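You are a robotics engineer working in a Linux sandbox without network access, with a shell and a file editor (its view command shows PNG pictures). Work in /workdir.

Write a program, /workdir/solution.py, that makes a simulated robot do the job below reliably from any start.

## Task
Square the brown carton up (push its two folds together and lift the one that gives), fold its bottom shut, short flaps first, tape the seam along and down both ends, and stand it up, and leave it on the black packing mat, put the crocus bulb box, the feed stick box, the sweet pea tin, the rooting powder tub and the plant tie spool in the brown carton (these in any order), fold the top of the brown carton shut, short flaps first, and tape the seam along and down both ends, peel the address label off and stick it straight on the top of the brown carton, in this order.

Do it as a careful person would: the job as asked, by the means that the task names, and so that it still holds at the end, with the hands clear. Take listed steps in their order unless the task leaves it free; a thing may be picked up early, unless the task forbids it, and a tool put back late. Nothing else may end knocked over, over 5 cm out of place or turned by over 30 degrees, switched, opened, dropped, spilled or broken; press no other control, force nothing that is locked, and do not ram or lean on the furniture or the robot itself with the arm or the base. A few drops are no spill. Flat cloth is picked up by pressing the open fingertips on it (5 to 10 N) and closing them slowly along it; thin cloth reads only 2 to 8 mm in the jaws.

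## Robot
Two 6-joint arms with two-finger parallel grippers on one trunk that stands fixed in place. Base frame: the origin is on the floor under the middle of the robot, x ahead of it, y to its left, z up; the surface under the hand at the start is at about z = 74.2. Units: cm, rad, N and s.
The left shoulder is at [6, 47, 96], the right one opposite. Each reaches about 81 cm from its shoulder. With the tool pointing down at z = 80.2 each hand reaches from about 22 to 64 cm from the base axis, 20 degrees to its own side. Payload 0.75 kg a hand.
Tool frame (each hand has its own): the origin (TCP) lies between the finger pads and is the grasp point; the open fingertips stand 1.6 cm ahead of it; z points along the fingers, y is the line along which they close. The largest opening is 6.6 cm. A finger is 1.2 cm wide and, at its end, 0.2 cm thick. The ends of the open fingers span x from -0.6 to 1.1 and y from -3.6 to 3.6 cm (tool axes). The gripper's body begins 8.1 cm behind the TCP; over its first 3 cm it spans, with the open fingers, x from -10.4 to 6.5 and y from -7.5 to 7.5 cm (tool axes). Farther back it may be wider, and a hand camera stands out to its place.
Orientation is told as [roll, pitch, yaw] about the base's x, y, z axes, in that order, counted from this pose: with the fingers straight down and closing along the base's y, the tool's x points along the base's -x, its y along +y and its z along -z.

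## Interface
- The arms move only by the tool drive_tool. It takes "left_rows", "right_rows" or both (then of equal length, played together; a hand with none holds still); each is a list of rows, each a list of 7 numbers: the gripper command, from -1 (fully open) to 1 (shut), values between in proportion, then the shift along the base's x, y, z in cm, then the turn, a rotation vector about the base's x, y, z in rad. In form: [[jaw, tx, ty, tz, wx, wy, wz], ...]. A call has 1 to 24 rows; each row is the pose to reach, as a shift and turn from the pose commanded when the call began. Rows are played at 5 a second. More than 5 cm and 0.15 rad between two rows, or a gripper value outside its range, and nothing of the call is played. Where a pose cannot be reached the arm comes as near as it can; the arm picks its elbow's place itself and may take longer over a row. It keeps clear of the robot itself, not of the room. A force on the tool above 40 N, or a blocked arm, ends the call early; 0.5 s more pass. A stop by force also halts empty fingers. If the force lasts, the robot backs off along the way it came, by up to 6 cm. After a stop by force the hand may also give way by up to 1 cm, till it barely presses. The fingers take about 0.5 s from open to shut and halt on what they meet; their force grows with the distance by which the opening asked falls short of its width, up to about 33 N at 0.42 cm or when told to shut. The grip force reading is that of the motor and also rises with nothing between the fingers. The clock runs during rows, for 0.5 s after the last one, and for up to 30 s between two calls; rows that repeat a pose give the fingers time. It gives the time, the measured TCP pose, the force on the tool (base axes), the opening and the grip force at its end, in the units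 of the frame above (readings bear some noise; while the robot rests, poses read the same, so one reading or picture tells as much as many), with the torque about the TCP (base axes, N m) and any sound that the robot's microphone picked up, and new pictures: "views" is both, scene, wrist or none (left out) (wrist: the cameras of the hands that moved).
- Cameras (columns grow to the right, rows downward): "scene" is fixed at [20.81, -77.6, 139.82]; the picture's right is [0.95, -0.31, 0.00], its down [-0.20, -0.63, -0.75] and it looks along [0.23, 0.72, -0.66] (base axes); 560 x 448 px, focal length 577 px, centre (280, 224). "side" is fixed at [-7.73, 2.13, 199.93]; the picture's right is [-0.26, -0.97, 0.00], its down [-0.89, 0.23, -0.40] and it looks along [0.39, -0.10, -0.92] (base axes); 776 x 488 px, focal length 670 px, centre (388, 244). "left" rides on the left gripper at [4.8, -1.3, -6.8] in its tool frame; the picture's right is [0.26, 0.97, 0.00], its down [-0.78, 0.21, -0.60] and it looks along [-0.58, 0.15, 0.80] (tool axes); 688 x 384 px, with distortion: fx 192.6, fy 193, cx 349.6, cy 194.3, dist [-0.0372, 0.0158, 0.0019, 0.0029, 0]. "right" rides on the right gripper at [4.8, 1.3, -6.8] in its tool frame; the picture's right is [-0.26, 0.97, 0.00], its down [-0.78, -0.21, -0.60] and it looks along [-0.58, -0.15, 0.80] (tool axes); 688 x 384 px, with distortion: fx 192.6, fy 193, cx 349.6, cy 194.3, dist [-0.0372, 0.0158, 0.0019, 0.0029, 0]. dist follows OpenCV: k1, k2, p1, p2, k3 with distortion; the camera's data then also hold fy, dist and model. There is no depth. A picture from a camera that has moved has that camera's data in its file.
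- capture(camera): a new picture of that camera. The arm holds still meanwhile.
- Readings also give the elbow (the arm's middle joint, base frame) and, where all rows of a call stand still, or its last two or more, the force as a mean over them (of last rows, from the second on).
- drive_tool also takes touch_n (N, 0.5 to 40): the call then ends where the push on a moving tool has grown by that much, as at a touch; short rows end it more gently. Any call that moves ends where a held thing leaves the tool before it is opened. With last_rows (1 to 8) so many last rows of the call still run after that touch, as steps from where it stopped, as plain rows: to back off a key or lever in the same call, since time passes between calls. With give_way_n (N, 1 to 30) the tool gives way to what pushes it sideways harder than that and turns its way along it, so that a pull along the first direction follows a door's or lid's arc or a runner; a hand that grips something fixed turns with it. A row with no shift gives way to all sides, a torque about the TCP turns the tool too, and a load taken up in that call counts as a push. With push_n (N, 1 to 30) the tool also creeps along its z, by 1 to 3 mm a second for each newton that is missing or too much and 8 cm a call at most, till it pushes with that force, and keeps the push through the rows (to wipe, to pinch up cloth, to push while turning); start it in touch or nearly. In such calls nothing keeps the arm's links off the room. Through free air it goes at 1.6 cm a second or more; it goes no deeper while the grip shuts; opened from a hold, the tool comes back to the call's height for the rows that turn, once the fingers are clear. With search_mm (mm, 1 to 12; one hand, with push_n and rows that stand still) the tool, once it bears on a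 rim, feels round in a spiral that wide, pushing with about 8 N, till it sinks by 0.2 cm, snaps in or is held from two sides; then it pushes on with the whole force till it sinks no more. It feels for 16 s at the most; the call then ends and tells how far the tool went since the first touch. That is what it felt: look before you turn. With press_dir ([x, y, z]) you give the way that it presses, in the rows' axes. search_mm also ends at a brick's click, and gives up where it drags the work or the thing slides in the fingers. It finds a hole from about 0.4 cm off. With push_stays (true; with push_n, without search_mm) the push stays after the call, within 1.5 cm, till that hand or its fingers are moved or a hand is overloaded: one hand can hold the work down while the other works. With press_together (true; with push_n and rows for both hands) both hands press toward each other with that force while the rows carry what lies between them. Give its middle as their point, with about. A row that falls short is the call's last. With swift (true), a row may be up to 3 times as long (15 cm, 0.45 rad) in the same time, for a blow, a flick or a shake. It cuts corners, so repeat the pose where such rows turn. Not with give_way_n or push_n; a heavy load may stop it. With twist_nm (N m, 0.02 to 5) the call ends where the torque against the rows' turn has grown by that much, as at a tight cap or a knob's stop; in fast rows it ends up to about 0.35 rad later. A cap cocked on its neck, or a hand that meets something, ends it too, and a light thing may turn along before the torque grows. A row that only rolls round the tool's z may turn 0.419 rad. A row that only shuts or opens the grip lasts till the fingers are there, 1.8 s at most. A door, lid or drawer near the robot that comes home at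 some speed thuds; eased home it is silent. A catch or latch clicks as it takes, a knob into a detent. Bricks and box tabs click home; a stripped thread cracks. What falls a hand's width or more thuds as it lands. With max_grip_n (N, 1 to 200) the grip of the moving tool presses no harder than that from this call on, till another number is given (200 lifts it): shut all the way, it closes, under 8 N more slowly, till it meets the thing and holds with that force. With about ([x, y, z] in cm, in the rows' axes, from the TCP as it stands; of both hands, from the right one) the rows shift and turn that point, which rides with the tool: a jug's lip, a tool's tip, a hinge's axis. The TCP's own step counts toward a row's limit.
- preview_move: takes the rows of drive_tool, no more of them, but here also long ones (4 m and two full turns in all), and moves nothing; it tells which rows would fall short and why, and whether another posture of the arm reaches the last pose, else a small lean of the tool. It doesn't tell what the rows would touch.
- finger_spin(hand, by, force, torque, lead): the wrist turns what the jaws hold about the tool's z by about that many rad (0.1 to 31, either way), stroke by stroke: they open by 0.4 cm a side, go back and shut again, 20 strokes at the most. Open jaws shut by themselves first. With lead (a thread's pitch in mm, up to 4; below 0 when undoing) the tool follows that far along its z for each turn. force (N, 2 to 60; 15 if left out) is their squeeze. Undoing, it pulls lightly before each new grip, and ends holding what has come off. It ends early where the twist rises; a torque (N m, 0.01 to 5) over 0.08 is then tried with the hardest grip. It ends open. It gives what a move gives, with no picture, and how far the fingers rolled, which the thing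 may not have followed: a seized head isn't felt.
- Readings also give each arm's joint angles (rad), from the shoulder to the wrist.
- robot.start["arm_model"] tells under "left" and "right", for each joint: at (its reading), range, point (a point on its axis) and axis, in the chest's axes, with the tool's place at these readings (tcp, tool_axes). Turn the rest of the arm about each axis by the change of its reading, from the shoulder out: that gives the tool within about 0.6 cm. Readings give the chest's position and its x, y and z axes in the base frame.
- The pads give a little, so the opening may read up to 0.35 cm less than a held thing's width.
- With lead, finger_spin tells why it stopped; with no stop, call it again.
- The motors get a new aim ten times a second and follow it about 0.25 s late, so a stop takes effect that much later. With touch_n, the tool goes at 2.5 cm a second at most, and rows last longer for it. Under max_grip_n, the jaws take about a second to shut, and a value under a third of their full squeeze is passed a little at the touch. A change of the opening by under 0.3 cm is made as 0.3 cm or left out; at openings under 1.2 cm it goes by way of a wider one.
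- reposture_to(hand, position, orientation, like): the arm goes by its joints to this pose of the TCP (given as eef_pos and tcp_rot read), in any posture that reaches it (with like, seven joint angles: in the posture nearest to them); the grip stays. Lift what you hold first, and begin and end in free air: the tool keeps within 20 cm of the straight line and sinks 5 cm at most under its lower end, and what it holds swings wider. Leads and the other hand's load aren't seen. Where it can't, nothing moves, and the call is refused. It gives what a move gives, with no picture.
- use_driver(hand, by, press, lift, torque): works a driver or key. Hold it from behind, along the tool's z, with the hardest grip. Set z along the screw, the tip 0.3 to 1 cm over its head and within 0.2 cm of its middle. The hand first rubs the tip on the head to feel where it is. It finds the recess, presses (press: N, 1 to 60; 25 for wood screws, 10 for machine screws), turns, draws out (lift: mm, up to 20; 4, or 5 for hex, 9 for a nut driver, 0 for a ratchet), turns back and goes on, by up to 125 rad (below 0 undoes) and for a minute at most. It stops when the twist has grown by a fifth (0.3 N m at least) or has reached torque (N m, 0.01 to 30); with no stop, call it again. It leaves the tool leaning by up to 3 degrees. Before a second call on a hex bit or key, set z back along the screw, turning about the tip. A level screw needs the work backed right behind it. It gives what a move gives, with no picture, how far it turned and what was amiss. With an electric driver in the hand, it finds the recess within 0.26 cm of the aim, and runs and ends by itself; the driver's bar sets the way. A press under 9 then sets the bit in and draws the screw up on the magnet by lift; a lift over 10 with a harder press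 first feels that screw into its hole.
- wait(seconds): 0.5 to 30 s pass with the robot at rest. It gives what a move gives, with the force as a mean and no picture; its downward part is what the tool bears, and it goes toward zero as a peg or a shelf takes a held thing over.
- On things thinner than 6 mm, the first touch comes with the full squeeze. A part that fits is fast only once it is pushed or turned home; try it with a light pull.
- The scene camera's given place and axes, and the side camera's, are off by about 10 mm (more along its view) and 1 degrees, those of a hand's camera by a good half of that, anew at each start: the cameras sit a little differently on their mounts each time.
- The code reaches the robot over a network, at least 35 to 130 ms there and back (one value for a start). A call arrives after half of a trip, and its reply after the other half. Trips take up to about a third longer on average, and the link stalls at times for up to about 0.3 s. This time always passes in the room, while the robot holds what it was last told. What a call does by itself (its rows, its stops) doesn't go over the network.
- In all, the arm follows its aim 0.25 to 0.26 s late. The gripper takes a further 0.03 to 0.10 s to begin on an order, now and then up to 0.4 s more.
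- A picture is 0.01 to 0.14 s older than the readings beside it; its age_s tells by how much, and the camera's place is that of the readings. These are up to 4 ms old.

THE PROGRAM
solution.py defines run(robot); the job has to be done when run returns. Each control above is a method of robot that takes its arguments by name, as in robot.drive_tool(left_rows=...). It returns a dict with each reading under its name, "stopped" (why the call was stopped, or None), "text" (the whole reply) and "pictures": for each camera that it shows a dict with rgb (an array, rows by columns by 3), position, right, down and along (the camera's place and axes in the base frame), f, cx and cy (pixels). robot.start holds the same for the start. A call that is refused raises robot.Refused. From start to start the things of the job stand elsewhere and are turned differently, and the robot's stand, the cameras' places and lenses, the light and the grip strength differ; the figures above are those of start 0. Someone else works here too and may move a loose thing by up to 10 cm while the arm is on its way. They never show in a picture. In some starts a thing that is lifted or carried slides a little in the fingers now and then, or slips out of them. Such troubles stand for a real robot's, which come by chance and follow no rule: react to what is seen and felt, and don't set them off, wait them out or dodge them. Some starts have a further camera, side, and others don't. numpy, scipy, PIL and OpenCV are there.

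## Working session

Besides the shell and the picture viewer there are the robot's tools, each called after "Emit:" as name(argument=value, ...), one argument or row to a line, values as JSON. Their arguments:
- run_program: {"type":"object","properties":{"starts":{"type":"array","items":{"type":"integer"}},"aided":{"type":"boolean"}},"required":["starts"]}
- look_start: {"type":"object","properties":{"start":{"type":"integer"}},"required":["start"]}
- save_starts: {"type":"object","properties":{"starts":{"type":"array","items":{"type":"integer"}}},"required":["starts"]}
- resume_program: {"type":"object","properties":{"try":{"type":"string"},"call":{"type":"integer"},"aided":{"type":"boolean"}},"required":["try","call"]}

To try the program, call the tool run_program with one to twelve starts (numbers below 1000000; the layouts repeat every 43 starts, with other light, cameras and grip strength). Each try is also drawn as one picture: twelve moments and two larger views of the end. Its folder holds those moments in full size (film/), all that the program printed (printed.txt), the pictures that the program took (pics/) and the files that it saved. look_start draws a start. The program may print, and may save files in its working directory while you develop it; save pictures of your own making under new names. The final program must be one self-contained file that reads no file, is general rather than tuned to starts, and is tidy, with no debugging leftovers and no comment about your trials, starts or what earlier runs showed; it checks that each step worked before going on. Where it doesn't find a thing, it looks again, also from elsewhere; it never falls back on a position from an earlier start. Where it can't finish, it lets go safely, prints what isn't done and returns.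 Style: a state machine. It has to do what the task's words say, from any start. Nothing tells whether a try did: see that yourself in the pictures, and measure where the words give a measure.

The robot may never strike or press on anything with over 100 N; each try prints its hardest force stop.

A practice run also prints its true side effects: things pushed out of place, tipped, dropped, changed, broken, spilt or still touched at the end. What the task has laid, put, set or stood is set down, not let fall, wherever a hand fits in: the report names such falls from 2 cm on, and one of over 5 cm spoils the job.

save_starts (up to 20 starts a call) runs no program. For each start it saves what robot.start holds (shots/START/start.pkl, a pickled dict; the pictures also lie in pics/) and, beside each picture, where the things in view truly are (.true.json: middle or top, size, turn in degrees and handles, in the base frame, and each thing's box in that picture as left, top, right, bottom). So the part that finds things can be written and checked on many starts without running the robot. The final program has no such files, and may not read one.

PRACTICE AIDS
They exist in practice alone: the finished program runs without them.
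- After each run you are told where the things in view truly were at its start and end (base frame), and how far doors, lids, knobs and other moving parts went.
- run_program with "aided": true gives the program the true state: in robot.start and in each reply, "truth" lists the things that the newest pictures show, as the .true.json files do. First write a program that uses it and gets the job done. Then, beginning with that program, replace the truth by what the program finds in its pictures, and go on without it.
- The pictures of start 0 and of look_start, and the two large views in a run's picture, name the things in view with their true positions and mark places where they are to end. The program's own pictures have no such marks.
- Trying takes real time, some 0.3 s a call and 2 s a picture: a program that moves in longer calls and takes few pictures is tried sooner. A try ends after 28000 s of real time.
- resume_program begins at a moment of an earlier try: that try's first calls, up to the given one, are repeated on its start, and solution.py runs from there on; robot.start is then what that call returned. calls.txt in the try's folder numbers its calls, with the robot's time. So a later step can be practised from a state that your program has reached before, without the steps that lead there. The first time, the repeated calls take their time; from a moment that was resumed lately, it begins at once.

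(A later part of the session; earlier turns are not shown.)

```bash
cd /workdir; ls; ls runs | grep 218; wc -l src/*; cat runs/218_start167/log.txt | head -150
```

```text
__pycache__
cal
dev
dev2
dry
final1.py
final2.py
final3.py
mk
mkfinal
pics
runs
shots
solution.py
src
src_bak200
src_final1
src_final2
start0
tmp
tools
218_start153
218_start158
218_start160
218_start164
218_start165
218_start166
218_start167
218_start168
218_start169
218_start170
   174 src/10_geometry.py
   275 src/20_arms.py
   157 src/30_routes.py
   224 src/40_cameras.py
   169 src/50_vision.py
   228 src/60_things.py
  1042 src/70_job.py
  2269 total
== #0 t0 r0 survey
== #28 t26 r207 make_room
#31 see sweet pea tin [57.9  1.8 62. ] q2.3 moved 0.8 ([56.8, 1.0, 75.2], -118.0, 2)
#35 astride (0, -40, -10) r [0.4 0.  0.6] w6.58 rel[-1.5 -0.9 -0.3] z75.2 yaw-118 tilt2
#38 lifted r [-0.7 -0.2 -2.8] w5.19 rel[-1.2 -1.1 -0. ] z77.1 yaw-117 tilt4
#43 set r [0.5 0.2 0.9] w5.19 rel[-0.7 -1.4 -0.2] z76.9 yaw-90 tilt11
#46 left r [ 0.  -0.3 -0.7] w6.38 rel[-0.3 -0.8 -3.9] z76.5 yaw-91 tilt2
== #46 t81 r231 make_room
#49 see sweet pea tin [36.5 -1.2 90. ] q1.8 moved 1.3 ([35.9, -1.1, 76.5], -91.0, 2)
#53 astride (180, 0, 0) l [0.  0.  0.3] w6.61 rel[-0.7  0.1  0.1] z76.5 yaw-91 tilt2
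#55 lifted l [ 0.1 -0.  -0.5] w4.90 rel[-0.7  0.1  0.2] z80.8 yaw-90 tilt2
#60 set l [0.1 0.1 0.2] w4.90 rel[-0.6  0.1  0.1] z75.2 yaw-40 tilt1
#63 left l [ 0.2 -0.1  0.1] w6.58 rel[-0.7  0.2 -4.8] z75.1 yaw-40 tilt0
== #63 t106 r242 make_room
== #63 t106 r242 square_up
#68 see carton [39.2 -7.  -0.1] q1.7 moved 0.0 _[38.5  0.5 74.4] y-90 t0 bbf0 bw178 lbf0 lw2 rbf0 rw2
#108 see carton [ 36.9 -12.7  -0.   90.1] q1.5 moved 1.2 _[ 36.1 -12.7  74.4] y-90 t0 bbf0 btf0 bw89 lbf0 ltf0 lw90 rbf0 rtf0 rw90
== #108 t167 r275 stand_on_top
== #120 t194 r287 fold_short_flaps
#125 see carton [ 38.1 -10.3 -45.1   0.8   0.8   1.5   1.5  -0.4] q1.6 moved 0.7 carton off [-0.3 -0.6  0.1]_[42.9 -5.1 86.8] y135 t90 bbf0 bw91 fbf0 lbf0 lw88 rbf0 rw88
  #130 STOP stopped in row 1 (right hand): the held thing left the tool; the commanded pose is now the measured one
  #133 MOVED brown carton by [ 0.5 -1.2 -0.3  1.   1. ] in fold_short_flaps>fold_short_flap
#138 see carton [ 38.5 -11.6 -43.9   1.   60.5   1.7   2.2  -2.9] q1.6 moved 1.4 carton off [-0.2 -0.6 -0.1]_[43.2 -6.4 86.8] y136 t90 bbf-1 btf1 bw92 fbf0 lbf96 lw88 rbf0 rw88
  #143 STOP stopped in row 1 (right hand): the held thing left the tool; the commanded pose is now the measured one
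  #146 MOVED brown carton by [-0.9  0.8  0.   2.   0. ] in fold_short_flaps>fold_short_flap
#151 see carton [ 37.8 -11.  -42.    1.6  90.   47.9   1.7  -2.8] q1.7 moved 0.9 carton off [-0.3 -0.6 -0. ]_[42.3 -5.6 86.8] y138 t90 bbf-1 bw92 fbf0 lbf96 lw87 rbf96 rw87
== #151 t248 r323 seal
#flap 6:F3.6/3.0@3,L6.2 18:F5.2/5.0@13,L6.4 30:F6.3/6.1@25,L6.4 42:F6.6/6.7@36,L6.3 54:F6.9/7.2@47,L6.2 66:F8.0/8.7@58,L6.2 78:F10.0/10.2@72,L5.4 90:F12.0/11.8@85,L5.1
#flap 6:F4.2/3.5@3,L6.2   #165 MOVED brown carton by [-0.6 -0.7  0.   0.   0. ] in seal>fold_long_flaps>fold_long_flaps
18:F5.7/5.8@11,L6.5 30:F8.0/6.8@27,L6.9 42:F8.6/6.3@44,L6.9 54:F8.5/6.2@57,L6.8 66:F9.1/7.0@68,L6.7 78:F10.8/8.2@84,L6.5 90:F12.0/10.8@90,L6.4
#175 held [-0.   0.3  0.3] _[41.7 -6.1 86.8] y138 t90 bbf90 bw91 fbf90 lbf96 lw88 rbf95 rtf0 rw88
#179 see carton [ 37.2 -11.7 -42.1  -0.7  90.   90.   90.1  90. ] q1.7 moved 0.2 carton off [-0.4 -0.5  0.1]_[41.7 -6.1 86.8] y138 t90 bbf90 btf8 bw91 fbf90 lbf96 rbf95 rtf0 rw88
#183 see tape gun [ 57.9 -39.9   4.7] q1.7 moved 0.2 None
#196 seat L7.2 x0.0 z-1.9 w1.71
seal: the tape gun sits askew in the hand
#210 see tape gun [ 61.6 -39.4   5. ] q1.3 moved 3.7 None
#212 see tape gun [ 61.6 -39.5   4.8] q1.8 moved 0.1 None
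  #215 MOVED brown carton by [ 0.7  0.9  0.  -1.   0. ] in free_hands>park>travel
#222 see carton [ 37.8 -10.9 -42.5   0.7  90.   90.   57.9  53. ] q1.7 moved 1.0 carton off [-0.4 -0.5 -0.5]_[42.4 -5.4 86.8] y137 t90 bbf53 bw92 fbf53 lbf96 lw88 rbf94 rtf0 rw88
#flap 24:F3.2/2.8@21,L6.2 34:F5.0/4.8@29,L6.3 43:F6.3/6.0@39,L6.1 52:F6.7/6.4@49,L5.8 62:F7.3/7.0@58,L5.7 71:F8.9/8.4@69,L5.6 80:F10.4/8.8@84,L5.1 90:F12.0/11.9@85,L5.4
#flap 24:F3.9/0.5@38,L7.1 34:F2.7/0.5@38,L6.9 43:F2.7/0.5@48,L6.8 52:F2.7/0.8@54,L6.5 62:F3.6/1.7@64,L6.2 71:F7.0/4.6@76,L6.1 80:F10.4/7.1@90,L6.0 90:F12.0/10.8@90,L6.0
#246 held [0.  0.2 0.4] _[42.2 -5.5 86.8] y137 t90 bbf90 bw92 fbf89 lbf96 lw88 rbf96 rtf0 rw88
#250 see carton [ 37.7 -11.  -42.4  -0.7  90.   90.   90.   90. ] q1.6 moved 0.2 carton off [-0.5 -0.5 -0.6]_[42.2 -5.5 86.8] y137 t90 bbf90 bw92 fbf89 ftf3 lbf96 rbf96 rtf0 rw88
#254 see tape gun [ 61.6 -39.5   4.7] q1.8 moved 0.1 None
  #266 STOP stopped in row 8 (right hand): the held thing left the tool; the commanded pose is now the measured one
seal: an arm was stopped (stopped in row 8 (right hand): the held thing left the tool; the commanded pose is now the measured one)
  #274 MOVED red tape gun by [  -2.8   11.9  -17.  -118.   -86. ] in free_hands>park>travel
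#281 see carton [ 37.5 -11.1 -42.4   0.7  90.   90.   55.   55.6] q1.7 moved 0.2 carton off [-0.4 -0.5 -0.6]_[42.1 -5.6 86.8] y137 t90 bbf53 btf1 bw92 fbf53 lbf96 lw87 rbf94 rw87
#flap 24:F3.2/2.6@22,L6.1 34:F4.8/4.1@32,L6.1 43:F6.3/5.6@41,L6.1 52:F6.7/6.1@50,L5.8 62:F7.3/6.9@59,L5.8 71:F8.9/8.4@68,L5.8 80:F10.4/9.0@83,L5.1 90:F12.0/11.9@85,L5.2
#flap 24:F3.9/0.5@39,L6.7 34:F2.7/0.5@39,L6.7 43:F2.7/0.5@49,L6.5 52:F2.7/0.9@54,L6.3 62:F3.7/2.1@63,L6.1 71:F7.2/4.5@77,L6.0 80:F10.4/7.1@90,L6.0 90:F12.0/10.7@91,L6.0
#305 held [0.1 0.2 0.4] _[41.8 -5.8 86.8] y137 t90 bbf90 bw92 fbf90 lbf96 lw87 rbf94 rtf0 rw87
#309 see carton [ 37.2 -11.3 -42.9   0.8  90.   90.   90.1  90. ] q1.7 moved 0.4 carton off [-0.4 -0.5 -0.1]_[41.8 -5.8 86.8] y137 t90 bbf90 bw92 fbf90 ftf2 lbf96 rbf94 rtf0 rw87
#313 see tape gun [ 63.5 -41.7   7.5] q1.2 moved 2.9 None
seal: the tape gun is not in the hand
#333 see carton [ 37.3 -11.  -42.9   1.6  90.   90.   57.1  55.9] q1.7 moved 0.3 carton off [-0.2 -0.5 -0.1]_[42.  -5.6 86.8] y137 t90 bbf53 bw92 fbf53 lbf96 lw87 rbf94 rtf0 rw87
#flap 24:F3.2/2.6@21,L6.2 34:F4.8/4.3@31,L6.2 43:F6.3/6.0@39,L6.1 52:F6.7/6.2@50,L5.9 62:F7.3/7.0@58,L5.8 71:F8.9/8.6@68,L5.8   #343 MOVED brown carton by [-0.8 -0.5  0.2  0.   1. ] in seal>fold_long_flaps>fold_long_flaps
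80:F10.4/8.9@83,L5.1 90:F12.0/11.9@85,L5.3
#flap 24:F3.9/0.5@35,L7.2 34:F2.7/0.5@37,L6.9 43:F2.7/0.5@47,L6.5 52:F2.7/1.0@54,L6.4 62:F3.8/2.1@63,L6.3 71:F7.2/4.7@77,L6.2 80:F10.4/7.1@90,L6.1 90:F12.0/10.8@90,L6.1
#357 held [0.1 0.1 0.4] _[41.8 -5.8 86.8] y137 t90 bbf90 bw92 fbf90 lbf96 lw87 rbf94 rtf0 rw87
#361 see carton [ 37.1 -11.2 -42.9   1.1  90.   90.   90.1  90. ] q1.7 moved 0.3 carton off [-0.3 -0.5 -0.1]_[41.8 -5.8 86.8] y137 t90 bbf90 bw92 fbf90 ftf2 lbf96 rbf94 rtf0 rw87
#365 see tape gun [ 64.4 -39.1  20.8] q1.4 moved 2.8 None
#367 see tape gun [ 64.6 -37.1  30.2] q1.4 moved 2.0 None
seal: the tape gun is not in the hand
Traceback Failed it did not work in 4 tries [('step', 2303), ('step', 2260)]
end #381 t595 real 551
```

```bash
cd /workdir; cat src/70_job.py | sed -n 1,560p
```

```text
# ---------------------------------------------------------------------------- the job

SURVEY = [(34, 16, 100, 0, 0, 0), (25, 11, 106, -15, -20, 55), (24, 15, 94, -35, 15, 55), (33, 38, 98, -35, 25, 50),
          (30, 30, 104, 0, -15, 0), (32, 35, 108, 20, -25, -60), (34, 17, 93, 35, 20, -55), (28, 42, 102, 0, 0, -25)]
PITCHES = (0, -10, -20, 10, -30, 20, -40, -50)         # of a hand that takes a thing; below 0 toward its camera
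ROLLS = (0, 10, -10, 18, -18)           # of that hand; a low box yields to it
TRIES = 8
FOLD_HOLDS = (19, 0.9), (23, 1.1), (19, 0.7)           # on the flat carton: the left hand's lean, the right one's height
HOVER, NEAR, FLOOR_Z = 5.0, 18.0, 75.0
SPLAYED = -40.0                         # how the long top flaps rest while the carton is packed
SLOTS = {'feed stick box': (3.4, 0.2, 16), 'crocus bulb box': (-3.0, 0.55, -12), 'sweet pea tin': (3.7, 2.75, 10),
         'rooting powder tub': (-2.8, 4.2, -5), 'plant tie spool': (3.2, 4.8, 5)}     # across, above the floor, hand's roll
CLOSING_YAW = -45.0                     # of the seam, for which both hands reach all flaps
ROLLER_END, GUN_MIDDLE = ROLLER + 2.1 * Z, vec(8.6, -0.6, -0.8)         # of the gun as it is taken, in tool axes
SKEW = 2.4                              # by which the squared carton stays off square
STROKES = (1.5, 0), (2.1, 2.7), (2.1, 5.4), (2.1, -2.7), (3, 0), (2.5, -5)      # more push, and a turn to lay the roller flat
BALANCED = 22.5                         # the tilt at which the gun stands on its roller by itself
LABEL_BALLS = np.array([[0, -1, 5, 4], [0, -3, 8, 4]])
GUN_BALLS = np.array([[*ROLLER, 3.2], [15, 1, 0, 3.5], [-4.9, 0, 0, 2.5], [-9, 0, 0, 2]]
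                     + [[*vec(8.1, -2.3, 0) + 3.2 * azimuth(angle), 3.3] for angle in range(0, 360, 60)]) - [0, 0, 1.5, 0]


def gun_tool(yaw, tilt):
    """Tool axes that stand the gun on its roller over a seam at that yaw, the handle tilted to lead the way."""
    return frame(azimuth(yaw + 90), azimuth(yaw) * sin(tilt) - Z * cos(tilt))


def label_tool(yaw, dip=22.0):
    """Tool axes with the fingers one above the other, pointing along that yaw and a little down."""
    return leaning(-azimuth(yaw), 90 - dip, azimuth(yaw + 90))


def astride(thing, place, turn, pitch, roll=0.0):
    """A goal for the fingers on both sides of a thing that stands at place (x, y, yaw, z)."""
    x, y, yaw, z = place
    tool = about(Z, yaw + turn) @ about(X, roll) @ about(Y, pitch) @ DOWN
    return Goal(vec(x, y, z + max(0.8, thing.size[2] - 2, 0.3 + FULL_WIDTH / 2 * abs(sin(roll)))), tool)


def survey_goal(arm, x, y, z, roll, pitch, yaw):
    """A pose of the left hand, or its mirror image for the right one."""
    s = -SIGN[arm.side]
    return Goal(vec(x, s * (y + 3) - 3, z), about(Z, s * yaw) @ about(X, s * roll) @ about(Y, pitch) @ DOWN, point=ZERO)


def furniture(mat):
    """What stands fixed round a mat that has its middle there."""
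    return dict(table=Solid((60, 0, TABLE_Z - 10), (200, 300, 20.2)), stand=STAND, pole=Solid((-8, 0, 120), (10, 10, 90)),
                planter=Solids(Solid(mat + vec(18.5, 48, 25 + up + 25), (width, width, 50), round=True)
                               for up, width in ((0, 19), (5, 21.5), (10, 24))),
                leaflet=Solid(mat + vec(36.5, 19, 10.5), (10, 43, 31), about(Y, 30)))


class Job:
    """The state machine. Each state is a method that returns the name of the next one."""

    def __init__(self, link):
        self.robot = Robot(link)
        self.eyes = Eyes(self.robot)
        self.left, self.right = self.robot.arms
        self.mat, self.gun, self.label, self.carton = packing_mat(), TapeGun(), address_label(), flat_carton()
        self.goods = goods()            # those that are still to be packed
        self.in_hand = None             # (arm, thing, the goal at which it was taken)
        self.gun_home = None            # where the gun lay when it was first taken
        self.seat = np.eye(3)           # how the gun is turned in the fingers
        self.spare_strips = 3           # to lay over a strip whose end is short
        self.label_is_off = False
        self.attempt = 0

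    # ------------------------------------------------------------------------ looking

    def note(self, thing):
        self.robot.room[thing.name] = thing.solid()

    def viewpoint(self, arm, target, turn=0.0, distance=35.0):
        """A goal from which the hand's camera sees the target from that arm's side."""
        sight = -unit(azimuth(-SIGN[arm.side] * (105 + turn)) + Z)
        return Goal(target - distance * sight, frame(sight, -X) @ about(Y, 15), point=self.eyes.mounts[arm.side][0])

    def look_at(self, target, turn=0.0, arms=None):
        """Take pictures with the fixed cameras, and with those of the hands from the first viewpoint that is free."""
        robot, goals = self.robot, {}
        for arm, more in product(arms or robot.arms, (0, 25, 50, -25, 70)):
            goal = self.viewpoint(arm, target, turn + more)
            if arm not in goals and robot.clearance(arm, goal) > 1:
                goals[arm] = goal
        check(goals, 'there is no place to look from')
        robot.travel(goals)
        return self.eyes.look(*(arm.side for arm in goals), *self.eyes.fixed)

    def search(self, thing, views):
        """Look for a thing all over the bench."""
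        x, y = self.mat.pose[:2]
        taken = [self.robot.room[name] for name in ('carton', 'tape gun', 'feeder') if name != thing.name]
        return thing.find(views, (22, x + 24, y - 42, y + 60), taken)

    def see(self, thing, views):
        """Look for a thing where it was, then round there, then anywhere."""
        seen = thing.track(views) or thing.track(views, spread=3) or self.search(thing, views)
        self.note(thing)
        return seen

    def locate(self, thing, arms=None):
        """Look at a thing, again and from elsewhere till it is seen. Gives the views that show it."""
        for turn in (0, 25, -20, 10):
            before = thing.centre
            views = self.look_at(at_height(before, max(82, thing.base + thing.size[2] - 4)), turn, arms)
            if self.see(thing, views) and norm(thing.centre - before) < 5:
                return views
        raise Failed('the %s is not to be seen' % thing.name)

    def park(self, *arms):
        self.robot.travel({arm: survey_goal(arm, *SURVEY[-1]) for arm in arms})

    # ------------------------------------------------------------------------ states

    def survey(self):
        """Look round, work out the true geometry of arms and cameras, and find all things."""
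        robot, views = self.robot, []
        robot.room = dict(bench=Solid((60, 0, TABLE_Z), (200, 300, 20)), planter=Solid((60, 36, 124), (30, 46, 52)),
                          back=Solid((80, 0, 85), (46, 90, 40)), pole=Solid((-8, 0, 120), (10, 10, 90)))
        for arm in robot.arms:
            robot.reposture(arm, arm.p + Z, DOWN, 1)
        for pose in SURVEY:
            robot.travel({arm: survey_goal(arm, *pose) for arm in robot.arms})
            views += self.eyes.look(*SIGN)
        views += self.eyes.look(*self.eyes.fixed)
        if min(map(self.eyes.calibrate(views).get, SIGN)) < 200:
            raise Failed('the cameras do not agree')
        views = views[:4] + views[8:10] + views[12:14] + views[16:]
        if not (self.carton.find(views, (22, 62, -45, 20))
                and self.mat.track(views, (*self.carton.pose[:2], 0), 5, rounds=20)):
            raise Failed('the carton is not to be seen on its mat')
        x, y = self.mat.pose[:2]
        if not (self.gun.find(views, (22, 72, y - 42, y - 10)) and self.label.find(views, (x + 12, x + 34, y - 26, y - 4))):
            raise Failed('the tape gun or the label is not to be seen')
        robot.room = furniture(vec(x, y, TABLE_Z))
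        axes = self.label.axes
        robot.room['feeder'] = Solids(Solid(self.label.centre + back * axes[:, 0], (11.8, width, 8), axes)
                                      for back, width in ((0, 8), (3.8, 13)))
        self.note(self.carton)
        self.note(self.gun)
        for thing in self.goods:
            if not self.search(thing, views):
                raise Failed('the %s is not to be seen' % thing.name)
            self.note(thing)
        ahead = max(37.5, x - 3.5)
        self.spot = vec(ahead, max(np.clip(-10, y - 8, y + 8), ahead - 51.5), 0)        # on the mat, in reach of both hands
        self.stage = vec(max(27.5, x - 11.5), self.spot[1] + 23, TABLE_Z)
        return 'make_room'

    def at_fold(self, arm, pose, height=0.0, out=0.0, lean=14.0, along=0.0):
        """A goal for the edges of the left fingertips, or the right hand's outer pad, at a fold of the flat carton."""
        side = azimuth(pose[2] - 90 * SIGN[arm.side])
        place = vec(*pose[:2], MAT_Z + height) + (18.55 + out) * side
        if arm is self.left:
            return Goal(place, leaning(side, lean, -side), 5.3, TIP + 0.6 * X)
        return Goal(place + along * azimuth(pose[2]), leaning(side, 14, -azimuth(pose[2])), FULL_WIDTH, TIP - 3.3 * Y)

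    def square_up(self):
        """Push the two folds of the flat carton together and lift the right one, which gives."""
        self.centre_flat_carton()
        check(any(self.press_folds(*hold) for hold in FOLD_HOLDS), 'the fold did not give')
        self.bend_over()
        return 'stand_on_top'

    def centre_flat_carton(self):
        """Take the flat carton between its folds and slide it to the middle of the mat."""
        robot, left, right = self.robot, self.left, self.right
        self.locate(self.carton)
        start, (x, y, _) = self.carton.pose, self.mat.pose

        def room(pose, outs, *posture):
            return min(sum(min(robot.clearance(arm, self.at_fold(arm, pose, -0.5, out, *posture), ['table', 'carton']), 0.5)
                           for arm in robot.arms) for out in outs)

        lean, along = max(product(range(-1, 30, 3), (0, -2.4, 2.4)),
                          key=lambda posture: room(start, (0, 1.2), *posture) - abs(posture[0] - 8) / 100)
        end = max((vec(max(39, x - 2.5) + dx, y + dy, 0) for dx in (0, 2, -2) for dy in (0, -1, 1, -2, 2)),
                  key=lambda pose: room(pose, (0, 2), 19, along))

        def beside(arm, height, out=0.0, force=0.0, share=0.0):
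            pose = start + (end - start) * share
            place, tool = self.at_fold(arm, pose, height, out, lean + (19 - lean) * share, along)[:2]
            return place, tool, force * azimuth(pose[2] + 90 * SIGN[arm.side])

        robot.travel({arm: self.at_fold(arm, start, 3.5, 0.9, lean, along) for arm in robot.arms})
        for height in (1.4, 0.7):
            robot.move_both(lambda arm: [beside(arm, height, 0.9)], step=1.2)
        robot.feel(robot.arms, -Z, 2.4)
        heights = {left: left.at[2] - MAT_Z + 0.05, right: right.at[2] - MAT_Z + 0.55}
        robot.move_both(lambda arm: [beside(arm, heights[arm] + 0.6, 0.9), beside(arm, heights[arm], 0.5)])
        robot.settle(*robot.arms, within=0.1)
        robot.move_both(lambda arm: [beside(arm, heights[arm], 0, force) for force in (0, 4)], touching=True, step=0.4)
        dbg('touch %.2f' % norm(left.at - right.at))
        heights[left] -= 0.3
        robot.move_both(lambda arm: [beside(arm, heights[arm], 0, 4, share) for share in np.linspace(0, 1, 10)],
                        touching=True)
        dbg('flat %.2f' % norm(left.at - right.at))
        check(norm(left.at - right.at) > 36.6, 'a finger slipped over a fold')
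        self.carton.pose = end
        self.note(self.carton)

    def press_folds(self, lean, height):
        """Shove the carton against the resting right fingertip, raise that fold, and press till it gives."""
        robot, left, right = self.robot, self.left, self.right
        robot.move_both(lambda arm: [(None, None, ZERO)], touching=True)
        robot.move(right, (right.wanted - 0.7 * Y,), touching=True)
        robot.feel([right], -Z, 2.4)
        robot.rise(right, height)
        dbg('risen')
        rests = {right: right.at, left: vec(left.wanted[0], right.at[1] + 37.1, left.at[2] - 0.35)}
        robot.move(left, (rests[left], leaning(Y, lean, -Y)), step=0.4, touching=True)
        dbg('shoved')

        def press(force, lift):
            robot.move_both(lambda arm: [(rests[arm] + (vec(0, lift ** 2 / 74, lift) if arm is right else ZERO), None,
                                          SIGN[arm.side] * force * (Y - lift / 37 * Z))], touching=True, step=0.6)
            dbg('f%d %.2f' % (force, norm(left.at - right.at)))
            return norm(left.at - right.at)

        flat = press(4, 0)
        check(flat > 36.4, 'a finger slipped over a fold')
        for force in range(7, 27, 3):
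            given = flat - press(force, 5.3)
            check(given < 1.2 + force / 20, 'a finger slipped over a fold')
            if given > 0.3 + force / 100:
                return True
        press(6, 0)
        return False

    def bend_over(self):
        """Lead the lifted fold on and well past upright, so that the tube springs back to square."""
        robot, left, right = self.robot, self.left, self.right
        first, lean = left.at + 0.2 * Z, np.degrees(np.arccos(-left.goal[1][2, 2]))
        pinned, x = first - Y * np.clip(first[1] + 9, 0, 9), right.wanted[0]

        def pin(angle):
            share = (cos(22) - cos(angle)) / (cos(22) - cos(70))
            return first + (pinned - first + 0.25 * Z) * share, leaning(Y, lean + (25 - lean) * share, -Y)

        def corner(angle, down=0.0):
            return vec(x, pin(min(angle, 70))[0][1] - 22 - 15 * cos(angle), MAT_Z + 0.35 + 15 * sin(angle) - down)

        robot.move_both(lambda arm: [(*pin(angle), -force * Y) if arm is left else (corner(angle), None, force * Y)
                                     for angle, force in zip(range(25, 71, 3), [6, 4, 3] + [1.5] * 13)], touching=True)
        dbg('70')
        robot.play({left: left.line(*[(pinned + (0.25 + share * 0.4) * Z, leaning(Y, 25 + 13 * share, -Y))
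                                      for share in np.linspace(0, 1, 8)]),
                    right: right.line(*[(corner(70 + 22 * share, 0.3 * share), leaning(-Y, 14 - 8 * share, -X), ZERO)
                                        for share in np.linspace(0, 1, 9)[1:]], (corner(92, 1.3),), step=2)})
        dbg('92')
        robot.move(left, (pinned + 2 * Y + 3 * Z, None, ZERO), (pinned + 12 * (Y + Z),))
        robot.move(right, *[(corner(*step),) for step in ((100, 1.3), (110, 1.1), (120, 0.9), (132, 0.8))],
                   step=1, touching=True)
        dbg('132')
        robot.wait(6)
        robot.move(right, *[(corner(*step),) for step in ((120, 0.2), (110, 0), (100, -0.3))],
                   (corner(90, -3) - Y,), (corner(90, -8) - 12 * Y,), step=2)
        tube = Tube(vec(*(pinned - 11.2 * Y)[:2], 0, 90))
        self.note(tube)
        self.locate(tube)
        check(abs(tube.pose[3] - 90) < 15, 'the carton does not stay square')
< truncated lines 264-300 >
...imuth(yaw - 90 * SIGN[arm.side])
            lean = np.interp(yaw, (CLOSING_YAW, 15), (34, 18))
            return (vec(x, y, carton.rim - 2.5 + up) + (8.4 + out) * side - 4 * along,
                    leaning(unit(side - along), lean, side) if arm is self.left else leaning(side, 26, side), -force * side)

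        robot.travel({arm: Goal(*on_wall(arm, 0, 0, 3, 4)[:2], 0 if arm is self.left else FULL_WIDTH) for arm in robot.arms})
        steps = ([(0, 0, 2.5, 1), (0, 0, 0.7), (0, 2)] + [(share, 10) for share in np.linspace(0, 1, 14)]
                 + [(1, 2), (1, 0, 1), (1, 0, 3, 1), (1, 0, 5, 6)])
        robot.move_both(lambda arm: [on_wall(arm, *step) for step in steps], touching=True, step=9)
        carton.pose[:3] = end
        self.note(carton)
        self.locate(carton)
        check(norm((carton.pose[:3] - end) * [0.8, 1, 0.2]) < 3.5, 'the carton did not slide along')

    def straighten(self):
        """Look at the carton, and bring it back to its spot if it has been shoved aside, askew or toward the robot."""
        carton, along = self.carton, azimuth(CLOSING_YAW)
        self.locate(carton)
        in_line = vec(*(self.spot + along * max(-1, (carton.at() - self.spot) @ along))[:2], CLOSING_YAW)
        if norm((carton.pose[:3] - in_line) * [1, 1, 0.33]) > 3.2:
            self.slide_carton(in_line)

    def fold_short_flaps(self):
        carton = self.carton
        self.straighten()
        for which in (0, 1):
            if carton.flaps[which] < 90:
                self.fold_short_flap(which)
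                carton.flaps[which] = 45
                self.locate(carton)
                check(carton.flaps_seen[which] > 22, 'a short flap still stands')
                carton.flaps[which] = 90
        return 'seal'

    def fold_short_flap(self, which):
        """Press on the flap's edge with the sloping back of a finger, then pinch it against its wall."""
        robot, right, carton = self.robot, self.right, self.carton
        way, angle = (1, -1)[which], carton.flaps[which]
        out, hinge = way * azimuth(carton.pose[2] - carton.pose[3]), carton.at(11.15 * way)
        upright = frame(-Z, np.cross(out, Z) * way)

        def tool(lean):
            return about(np.cross(out, Z), lean) @ upright

        def on_edge(angle, force=0.0, up=0.0):
            edge = hinge + FLAP * (Z * cos(angle) - out * sin(angle))
            return edge + 2.5 * (out * cos(24) - Z * sin(24)) + up * Z, tool(42), -force * (Z + 0.2 * out)

        robot.travel({right: Goal(*on_edge(angle - 5, 0, 3)[:2], FULL_WIDTH, TIP - 3.5 * Y * np.sign(upright[:, 1] @ out))})
        robot.move(right, on_edge(angle, 0, 1))
        robot.move(right, on_edge(angle), on_edge(angle + 2, 3.5),
                   *[on_edge(step, np.interp(step, (20, 40), (7, 4.2))) for step in np.arange(angle + 12, 62, 8)],
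                   *[(hinge - 5.4 * out + up * Z, tool(lean), -4.9 * Z) for up, lean in ((1.5, 29), (0.7, 10), (0.1, 0))],
                   (hinge - 4.2 * out - 3 * Z, about(np.cross(Z, upright[:, 0]), 10) @ upright), step=1, touching=True)
        robot.set_opening(right, 1.7)
        dbg('pinched')
        robot.wait(5)
        robot.set_opening(right, 5.5)
        robot.shift(right, 12 * Z)

    def seal(self):
        """Fold the long flaps down, hold them, and tape the seam."""
        carton = self.carton
        if self.attempt or carton.flaps[2] == 90:
            carton.flaps[2:] = 20
            self.straighten()
            carton.flaps[2:] = np.clip(carton.flaps_seen[2:] - 15, SPLAYED, 20)
        self.fold_long_flaps()
        carton.flaps[2] = 70
        self.locate(carton, [self.right])
        check(carton.flaps_seen[2] > 62 - 20 * self.attempt, 'a long flap seems to have sprung up')
        carton.flaps[2] = 90
        self.note(carton)
        self.take_gun()
        self.tape_seam()
        return 'put_gun_away'

    def put_gun_away(self):
        if self.in_hand:
            self.draw_back(self.left)
            if not self.put_gun_back():
                self.take_gun()
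                self.put_gun_back()
            self.bend_right_wrist(1)
        return 'check_tape'

    def check_tape(self):
        """See that the tape goes well down both end walls."""
        carton = self.carton
        views = self.locate(carton)
        print('#reach', [np.round(list(carton.tape_reach(views, end)), 1) for end in (1, -1)])
        if self.spare_strips and any(max(carton.tape_reach(views, end), default=5) < 2.8 for end in (1, -1)):
            self.spare_strips -= 1
            return 'seal'
        return 'turn_over' if carton.rim == UPTURNED_RIM else 'slide_over'

    def fold_long_flaps(self):
        """Push the flaps down in turn, the other hand steadying the carton; then the left one holds both."""
        robot, left, right, carton = self.robot, self.left, self.right, self.carton
        e, n = carton.e, carton.n
        tools = {left: leaning(0.64 * n - 0.77 * e, 50, -0.77 * n - 0.64 * e) @ about(Z, -20), right: leaning(-n, 24, -n)}
        first = {left: carton.flaps[2], right: carton.flaps[3]}

        def on_flap(arm, angle, force=0.0, up=0.0, back=0.0, lever=5.8):
            out, late = -SIGN[arm.side] * n, np.clip((angle - 40) / 45, 0, 1)
            along, lever = (3.7, lever - 0.2 * late) if arm is right else (0.5 - 0.8 * late, lever - 0.7 * late)
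            place = (carton.at(along, 0, 0.35 + up) + (7.7 + back) * out
                     + lever * (Z * cos(angle) - out * sin(angle)) + 0.5 * (out * cos(angle) + Z * sin(angle)))
            return place, tools[arm], -force * (out * cos(angle - 20 + 20 * late) + Z * sin(angle - 20 + 20 * late))

        def pushing(arm):
            """Stages of (angle, force). A flap that gives easily gets less force, or the finger would run over its edge."""
            forces, needed = (2, 6, 7, 12) if arm is right else (2, 8, 9, 12), 2.0
            for angles in np.linspace(first[arm], 90, 16).reshape(-1, 2):
                usual = np.interp(angles, (first[arm], max(first[arm], 0) + 15, 60, 90), forces)
                yield list(zip(angles, np.minimum(usual, np.interp(angles, (60, 90), (needed + 2.2, 12)))))
                needed = max(0.5, norm(arm.force) - 2.2 * (arm.at - arm.wanted) @ unit(arm.force))
                flap_dbg(arm, angles[-1], needed)

        def steadying(force=0.0, back=0.0):
            return on_flap(left, first[left], 0, 0, back, 2)[0] + e, tools[left], -force * n

        robot.travel({arm: Goal(*on_flap(arm, first[arm] - 10, 0, 3, 3)[:2], opening)
                      for arm, opening in ((right, FULL_WIDTH), (left, 0))})
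        robot.move_both(lambda arm: [steadying(0, 2) if arm is left else on_flap(right, first[right], 0, 0, 2)])
        for stage in chain([[(first[right], 0)]], pushing(right)):
            robot.move_both(lambda arm: [steadying(force * np.interp(angle, (30, 85), (0.7, 0.15))) if arm is left else
                                         on_flap(right, angle, force) for angle, force in stage], touching=True)
        dbg('right down')
        if first[left] < 10:            # the left finger lies on its flap, so it tells how far the carton was shoved
            carton.pose[:2] += n[:2] * np.clip((left.at - left.wanted) @ n, -2.5, 2.5)
        robot.move(left, steadying(0, 1), on_flap(left, first[left], 0, 0, 1), touching=True)
        for stage in pushing(left):
            robot.move(left, *[on_flap(left, *step) for step in stage], touching=True)
        dbg('down')
        easing = (88, 8), (86, 4), (80, 0), (70, 0, 0.5), (60, 0, 1, 1), (50, 0, 2, 2)
        robot.move(left, *[on_flap(left, *step) for step in easing])
        robot.move(left, (carton.at(-5, 2, 7), leaning(-e, 48, -Z)), opening=FULL_WIDTH)
        robot.move(left, (carton.at(-5, 1, 3), None, -2 * Z), (carton.at(-5, 0, 0.55), None, -16 * Z), step=1, touching=True)
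        robot.move(right, (None, None, ZERO), (right.wanted + 5 * Z - 3 * n,))
        dbg('held')
        carton.flaps[:] = 90
        self.note(carton)

    def turn_over(self):
        """Take the carton by two opposite corners, roll it over in the air and stand it on its taped bottom."""
        robot, carton = self.robot, self.carton
        self.locate(carton)
        start, end = carton.at(0, 0, -6.7), at_height(self.spot, MAT_Z + 7)
        top = vec(min(start[0], end[0], 38) - 1, (start[1] + end[1]) / 2, 94.5)
        over = about(carton.e - carton.n, 180) @ carton.axes
        landed = about(Z, CLOSING_YAW - carton.pose[2]) @ over

        def at_corner(arm, middle, axes, pitch, force=10.0, out=0.0):
            e, n, up = axes.T
            corner, inward = SIGN[arm.side] * (HALF_LENGTH * e - HALF_WIDTH * n), SIGN[arm.side] * unit(n - e)
            return (middle + corner + inward * (3.3 - out - 0.6 * abs(sin(pitch))),
                    frame(inward * cos(pitch) - up * sin(pitch), up), -force * unit(corner))

        def hold(steps, **options):
            robot.move_both(lambda arm: [at_corner(arm, *step) for step in steps], touching=True, step=9, **options)

        robot.travel({arm: Goal(*at_corner(arm, start, carton.axes, 30, 0, 6)[:2]) for arm in robot.arms})
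        robot.settle(*robot.arms)
        hold([(start, carton.axes, 30, 0, out) for out in (4, 2, 1.2, 0.6, 0.2)]
             + [(start, carton.axes, 30, force) for force in (2, 5, 8, 10, 10)])
        hold([(start + (top - start) * [t * t, t * t, t], carton.axes, 30 - 20 * t) for t in np.linspace(0, 1, 9)]
             + [(top, about(carton.e - carton.n, angle) @ carton.axes, 10 * cos(angle)) for angle in range(5, 181, 5)])
        dbg('rolled %.2f' % norm(self.left.at - self.right.at))
        hold([(end + (top - end) * [t * t, t * t, t], between((end, landed), (top, over), t)[1], 28 * t - 38)
              for t in np.linspace(1, 0.04, 13)] + [(end - down * Z, landed, -38) for down in (0, 0.4, 0.8, 0.8)])
        dbg('landed %.2f' % norm(self.left.at - self.right.at))
        easing = (5, 0, -0.4), (0, 0, 0), (0, 1, 0), (0, 3, 0), (0, 5, 1), (0, 7, 4), (0, 8, 8), (0, 8, 12)
        hold([(end + up * Z, landed, -38, force, out) for force, out, up in easing])
        self.carton = Carton(UPRIGHT_RIM, (*end[:2], CLOSING_YAW + 90, 0, 0, 0, 0, 0))
        self.note(self.carton)
        return 'open_top'

    def open_top(self):
        """Bend the long top flaps outward, to make way for the hand."""
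        robot, carton = self.robot, self.carton
        self.locate(carton)

        def in_flap(arm, angle, force=0.0, up=0.0):
            out = -SIGN[arm.side] * carton.n
            face = out * cos(angle) - Z * sin(angle)
            return (carton.at(0, 0, up) + 7.5 * out + 5.5 * (out * sin(angle) + Z * cos(angle)) - 0.6 * face,
                    leaning(out, 40, out), force * face)

        robot.travel({arm: Goal(*in_flap(arm, -25, 0, 6)[:2], 0) for arm in robot.arms})
        robot.settle(*robot.arms)
        robot.move_both(lambda arm: [in_flap(arm, -25), in_flap(arm, -10, 1)]
                        + [in_flap(arm, angle, 2) for angle in np.linspace(0, 75, 9)], touching=True, step=1.5)
        dbg('splayed')
        robot.wait(2)
        robot.move_both(lambda arm: [in_flap(arm, 55, 0, 1), in_flap(arm, 20, 0, 3), in_flap(arm, 20, 0, 9)], step=2)
        carton.flaps[2:] = SPLAYED
        self.note(carton)
        self.locate(carton)
        check(carton.flaps_seen[2:].mean() < -15, 'the long top flaps are still in the way')
        return 'swing_round'

    def swing_round(self):
        """Take the carton by an end wall and turn it on the mat to where it is packed and shut."""
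        robot, right, carton = self.robot, self.right, self.carton
        start, end = carton.pose[:3], vec(*self.spot[:2], CLOSING_YAW + 180)

        def on_wall(share, up):
            x, y, yaw = start + (end - start) * share
            return vec(x, y, carton.rim + up) - 11.2 * azimuth(yaw), leaning(-azimuth(yaw + 90), 12, azimuth(yaw + 90))

        robot.travel({self.left: survey_goal(self.left, *SURVEY[-1]), right: Goal(*on_wall(0, 10), 5)})
        robot.move(right, on_wall(0, -0.3))
        robot.settle(right)
        robot.set_opening(right, 0, rows=2)
        dbg('wall')
        check(0.1 < right.width < 0.8, 'the end wall is not in the hand')
        robot.move(right, *[on_wall(share, -0.2) for share in np.linspace(0, 1, 13)], step=2, touching=True)
        robot.set_opening(right, 4.3)
        robot.shift(right, 11 * Z)
        carton.pose = vec(*end[:2], CLOSING_YAW, *carton.pose[[3, 5, 4, 7, 6]])
        self.note(carton)
        self.locate(carton)
        return 'pack'

    # ------------------------------------------------------------------------ the goods

    def grips(self, arm, thing, place, need, pitches=PITCHES, rolls=(0,), skip=()):
        """The ways (turn, pitch, roll) for a hand to come down astride a thing there with room to spare, handiest first."""
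        ahead = heading(place[:2] - arm.true.shoulder[:2]) - place[2]
        turns = sorted((0, 180) if thing.period else ahead + np.arange(0, 360, 30), key=lambda turn: abs(wrap(turn - ahead)))
        for roll, pitch, turn in product(rolls if thing.period else (0,), pitches, turns):
            tip, tool = astride(thing, place, turn, pitch, roll)[:2]
            if all(self.robot.clearance(arm, Goal(tip + up * Z, tool), (thing.name, *skip), 0.05 if need else 0.02) > need
                   for up in (0.6, HOVER)):
                yield turn, pitch, roll

    def plan(self, arm, thing, places):
        """A grip on the thing, and the first of the places where it can be set down with that grip; or None."""
        for need in (0.9, 0.4, 0):
            tried = set()
            for grip in self.grips(arm, thing, thing.place, need, rolls=ROLLS):
                for place in () if grip[1] in tried else places:
                    for release in self.grips(arm, thing, place, need, grip[1:2]):
                        return grip, place, release
                tried.add(grip[1])

    def hover_over(self, arm, thing, grip):
        """Bring the hand over a thing, with its camera looking at a slant, and see that the thing is still there."""
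        robot, before = self.robot, thing.pose
        tip, tool = astride(thing, thing.place, *grip)[:2]
        aside = max(0, 3 + 0.15 * grip[1]) * np.cross(tool[:, 1], -Z)
        goals = [Goal(tip + HOVER * Z + share * aside, tool) for share in (1, 0.5, 0)]
        robot.travel({arm: next((goal for goal in goals if robot.clearance(arm, goal) > 0.8), goals[-1])})
        views = self.eyes.look(arm.side)
        others = [name for name in self.eyes.mounts if name != arm.side]
        if not (thing.track(views) or thing.track(views + self.eyes.look(*others), judge=max)):
            self.look_for(thing)
            raise Failed('the %s is not where it was' % thing.name)
        self.note(thing)
        check(norm((thing.pose - before) * [1, 1, 0.1]) < 2.5, 'the %s has moved' % thing.name)
```

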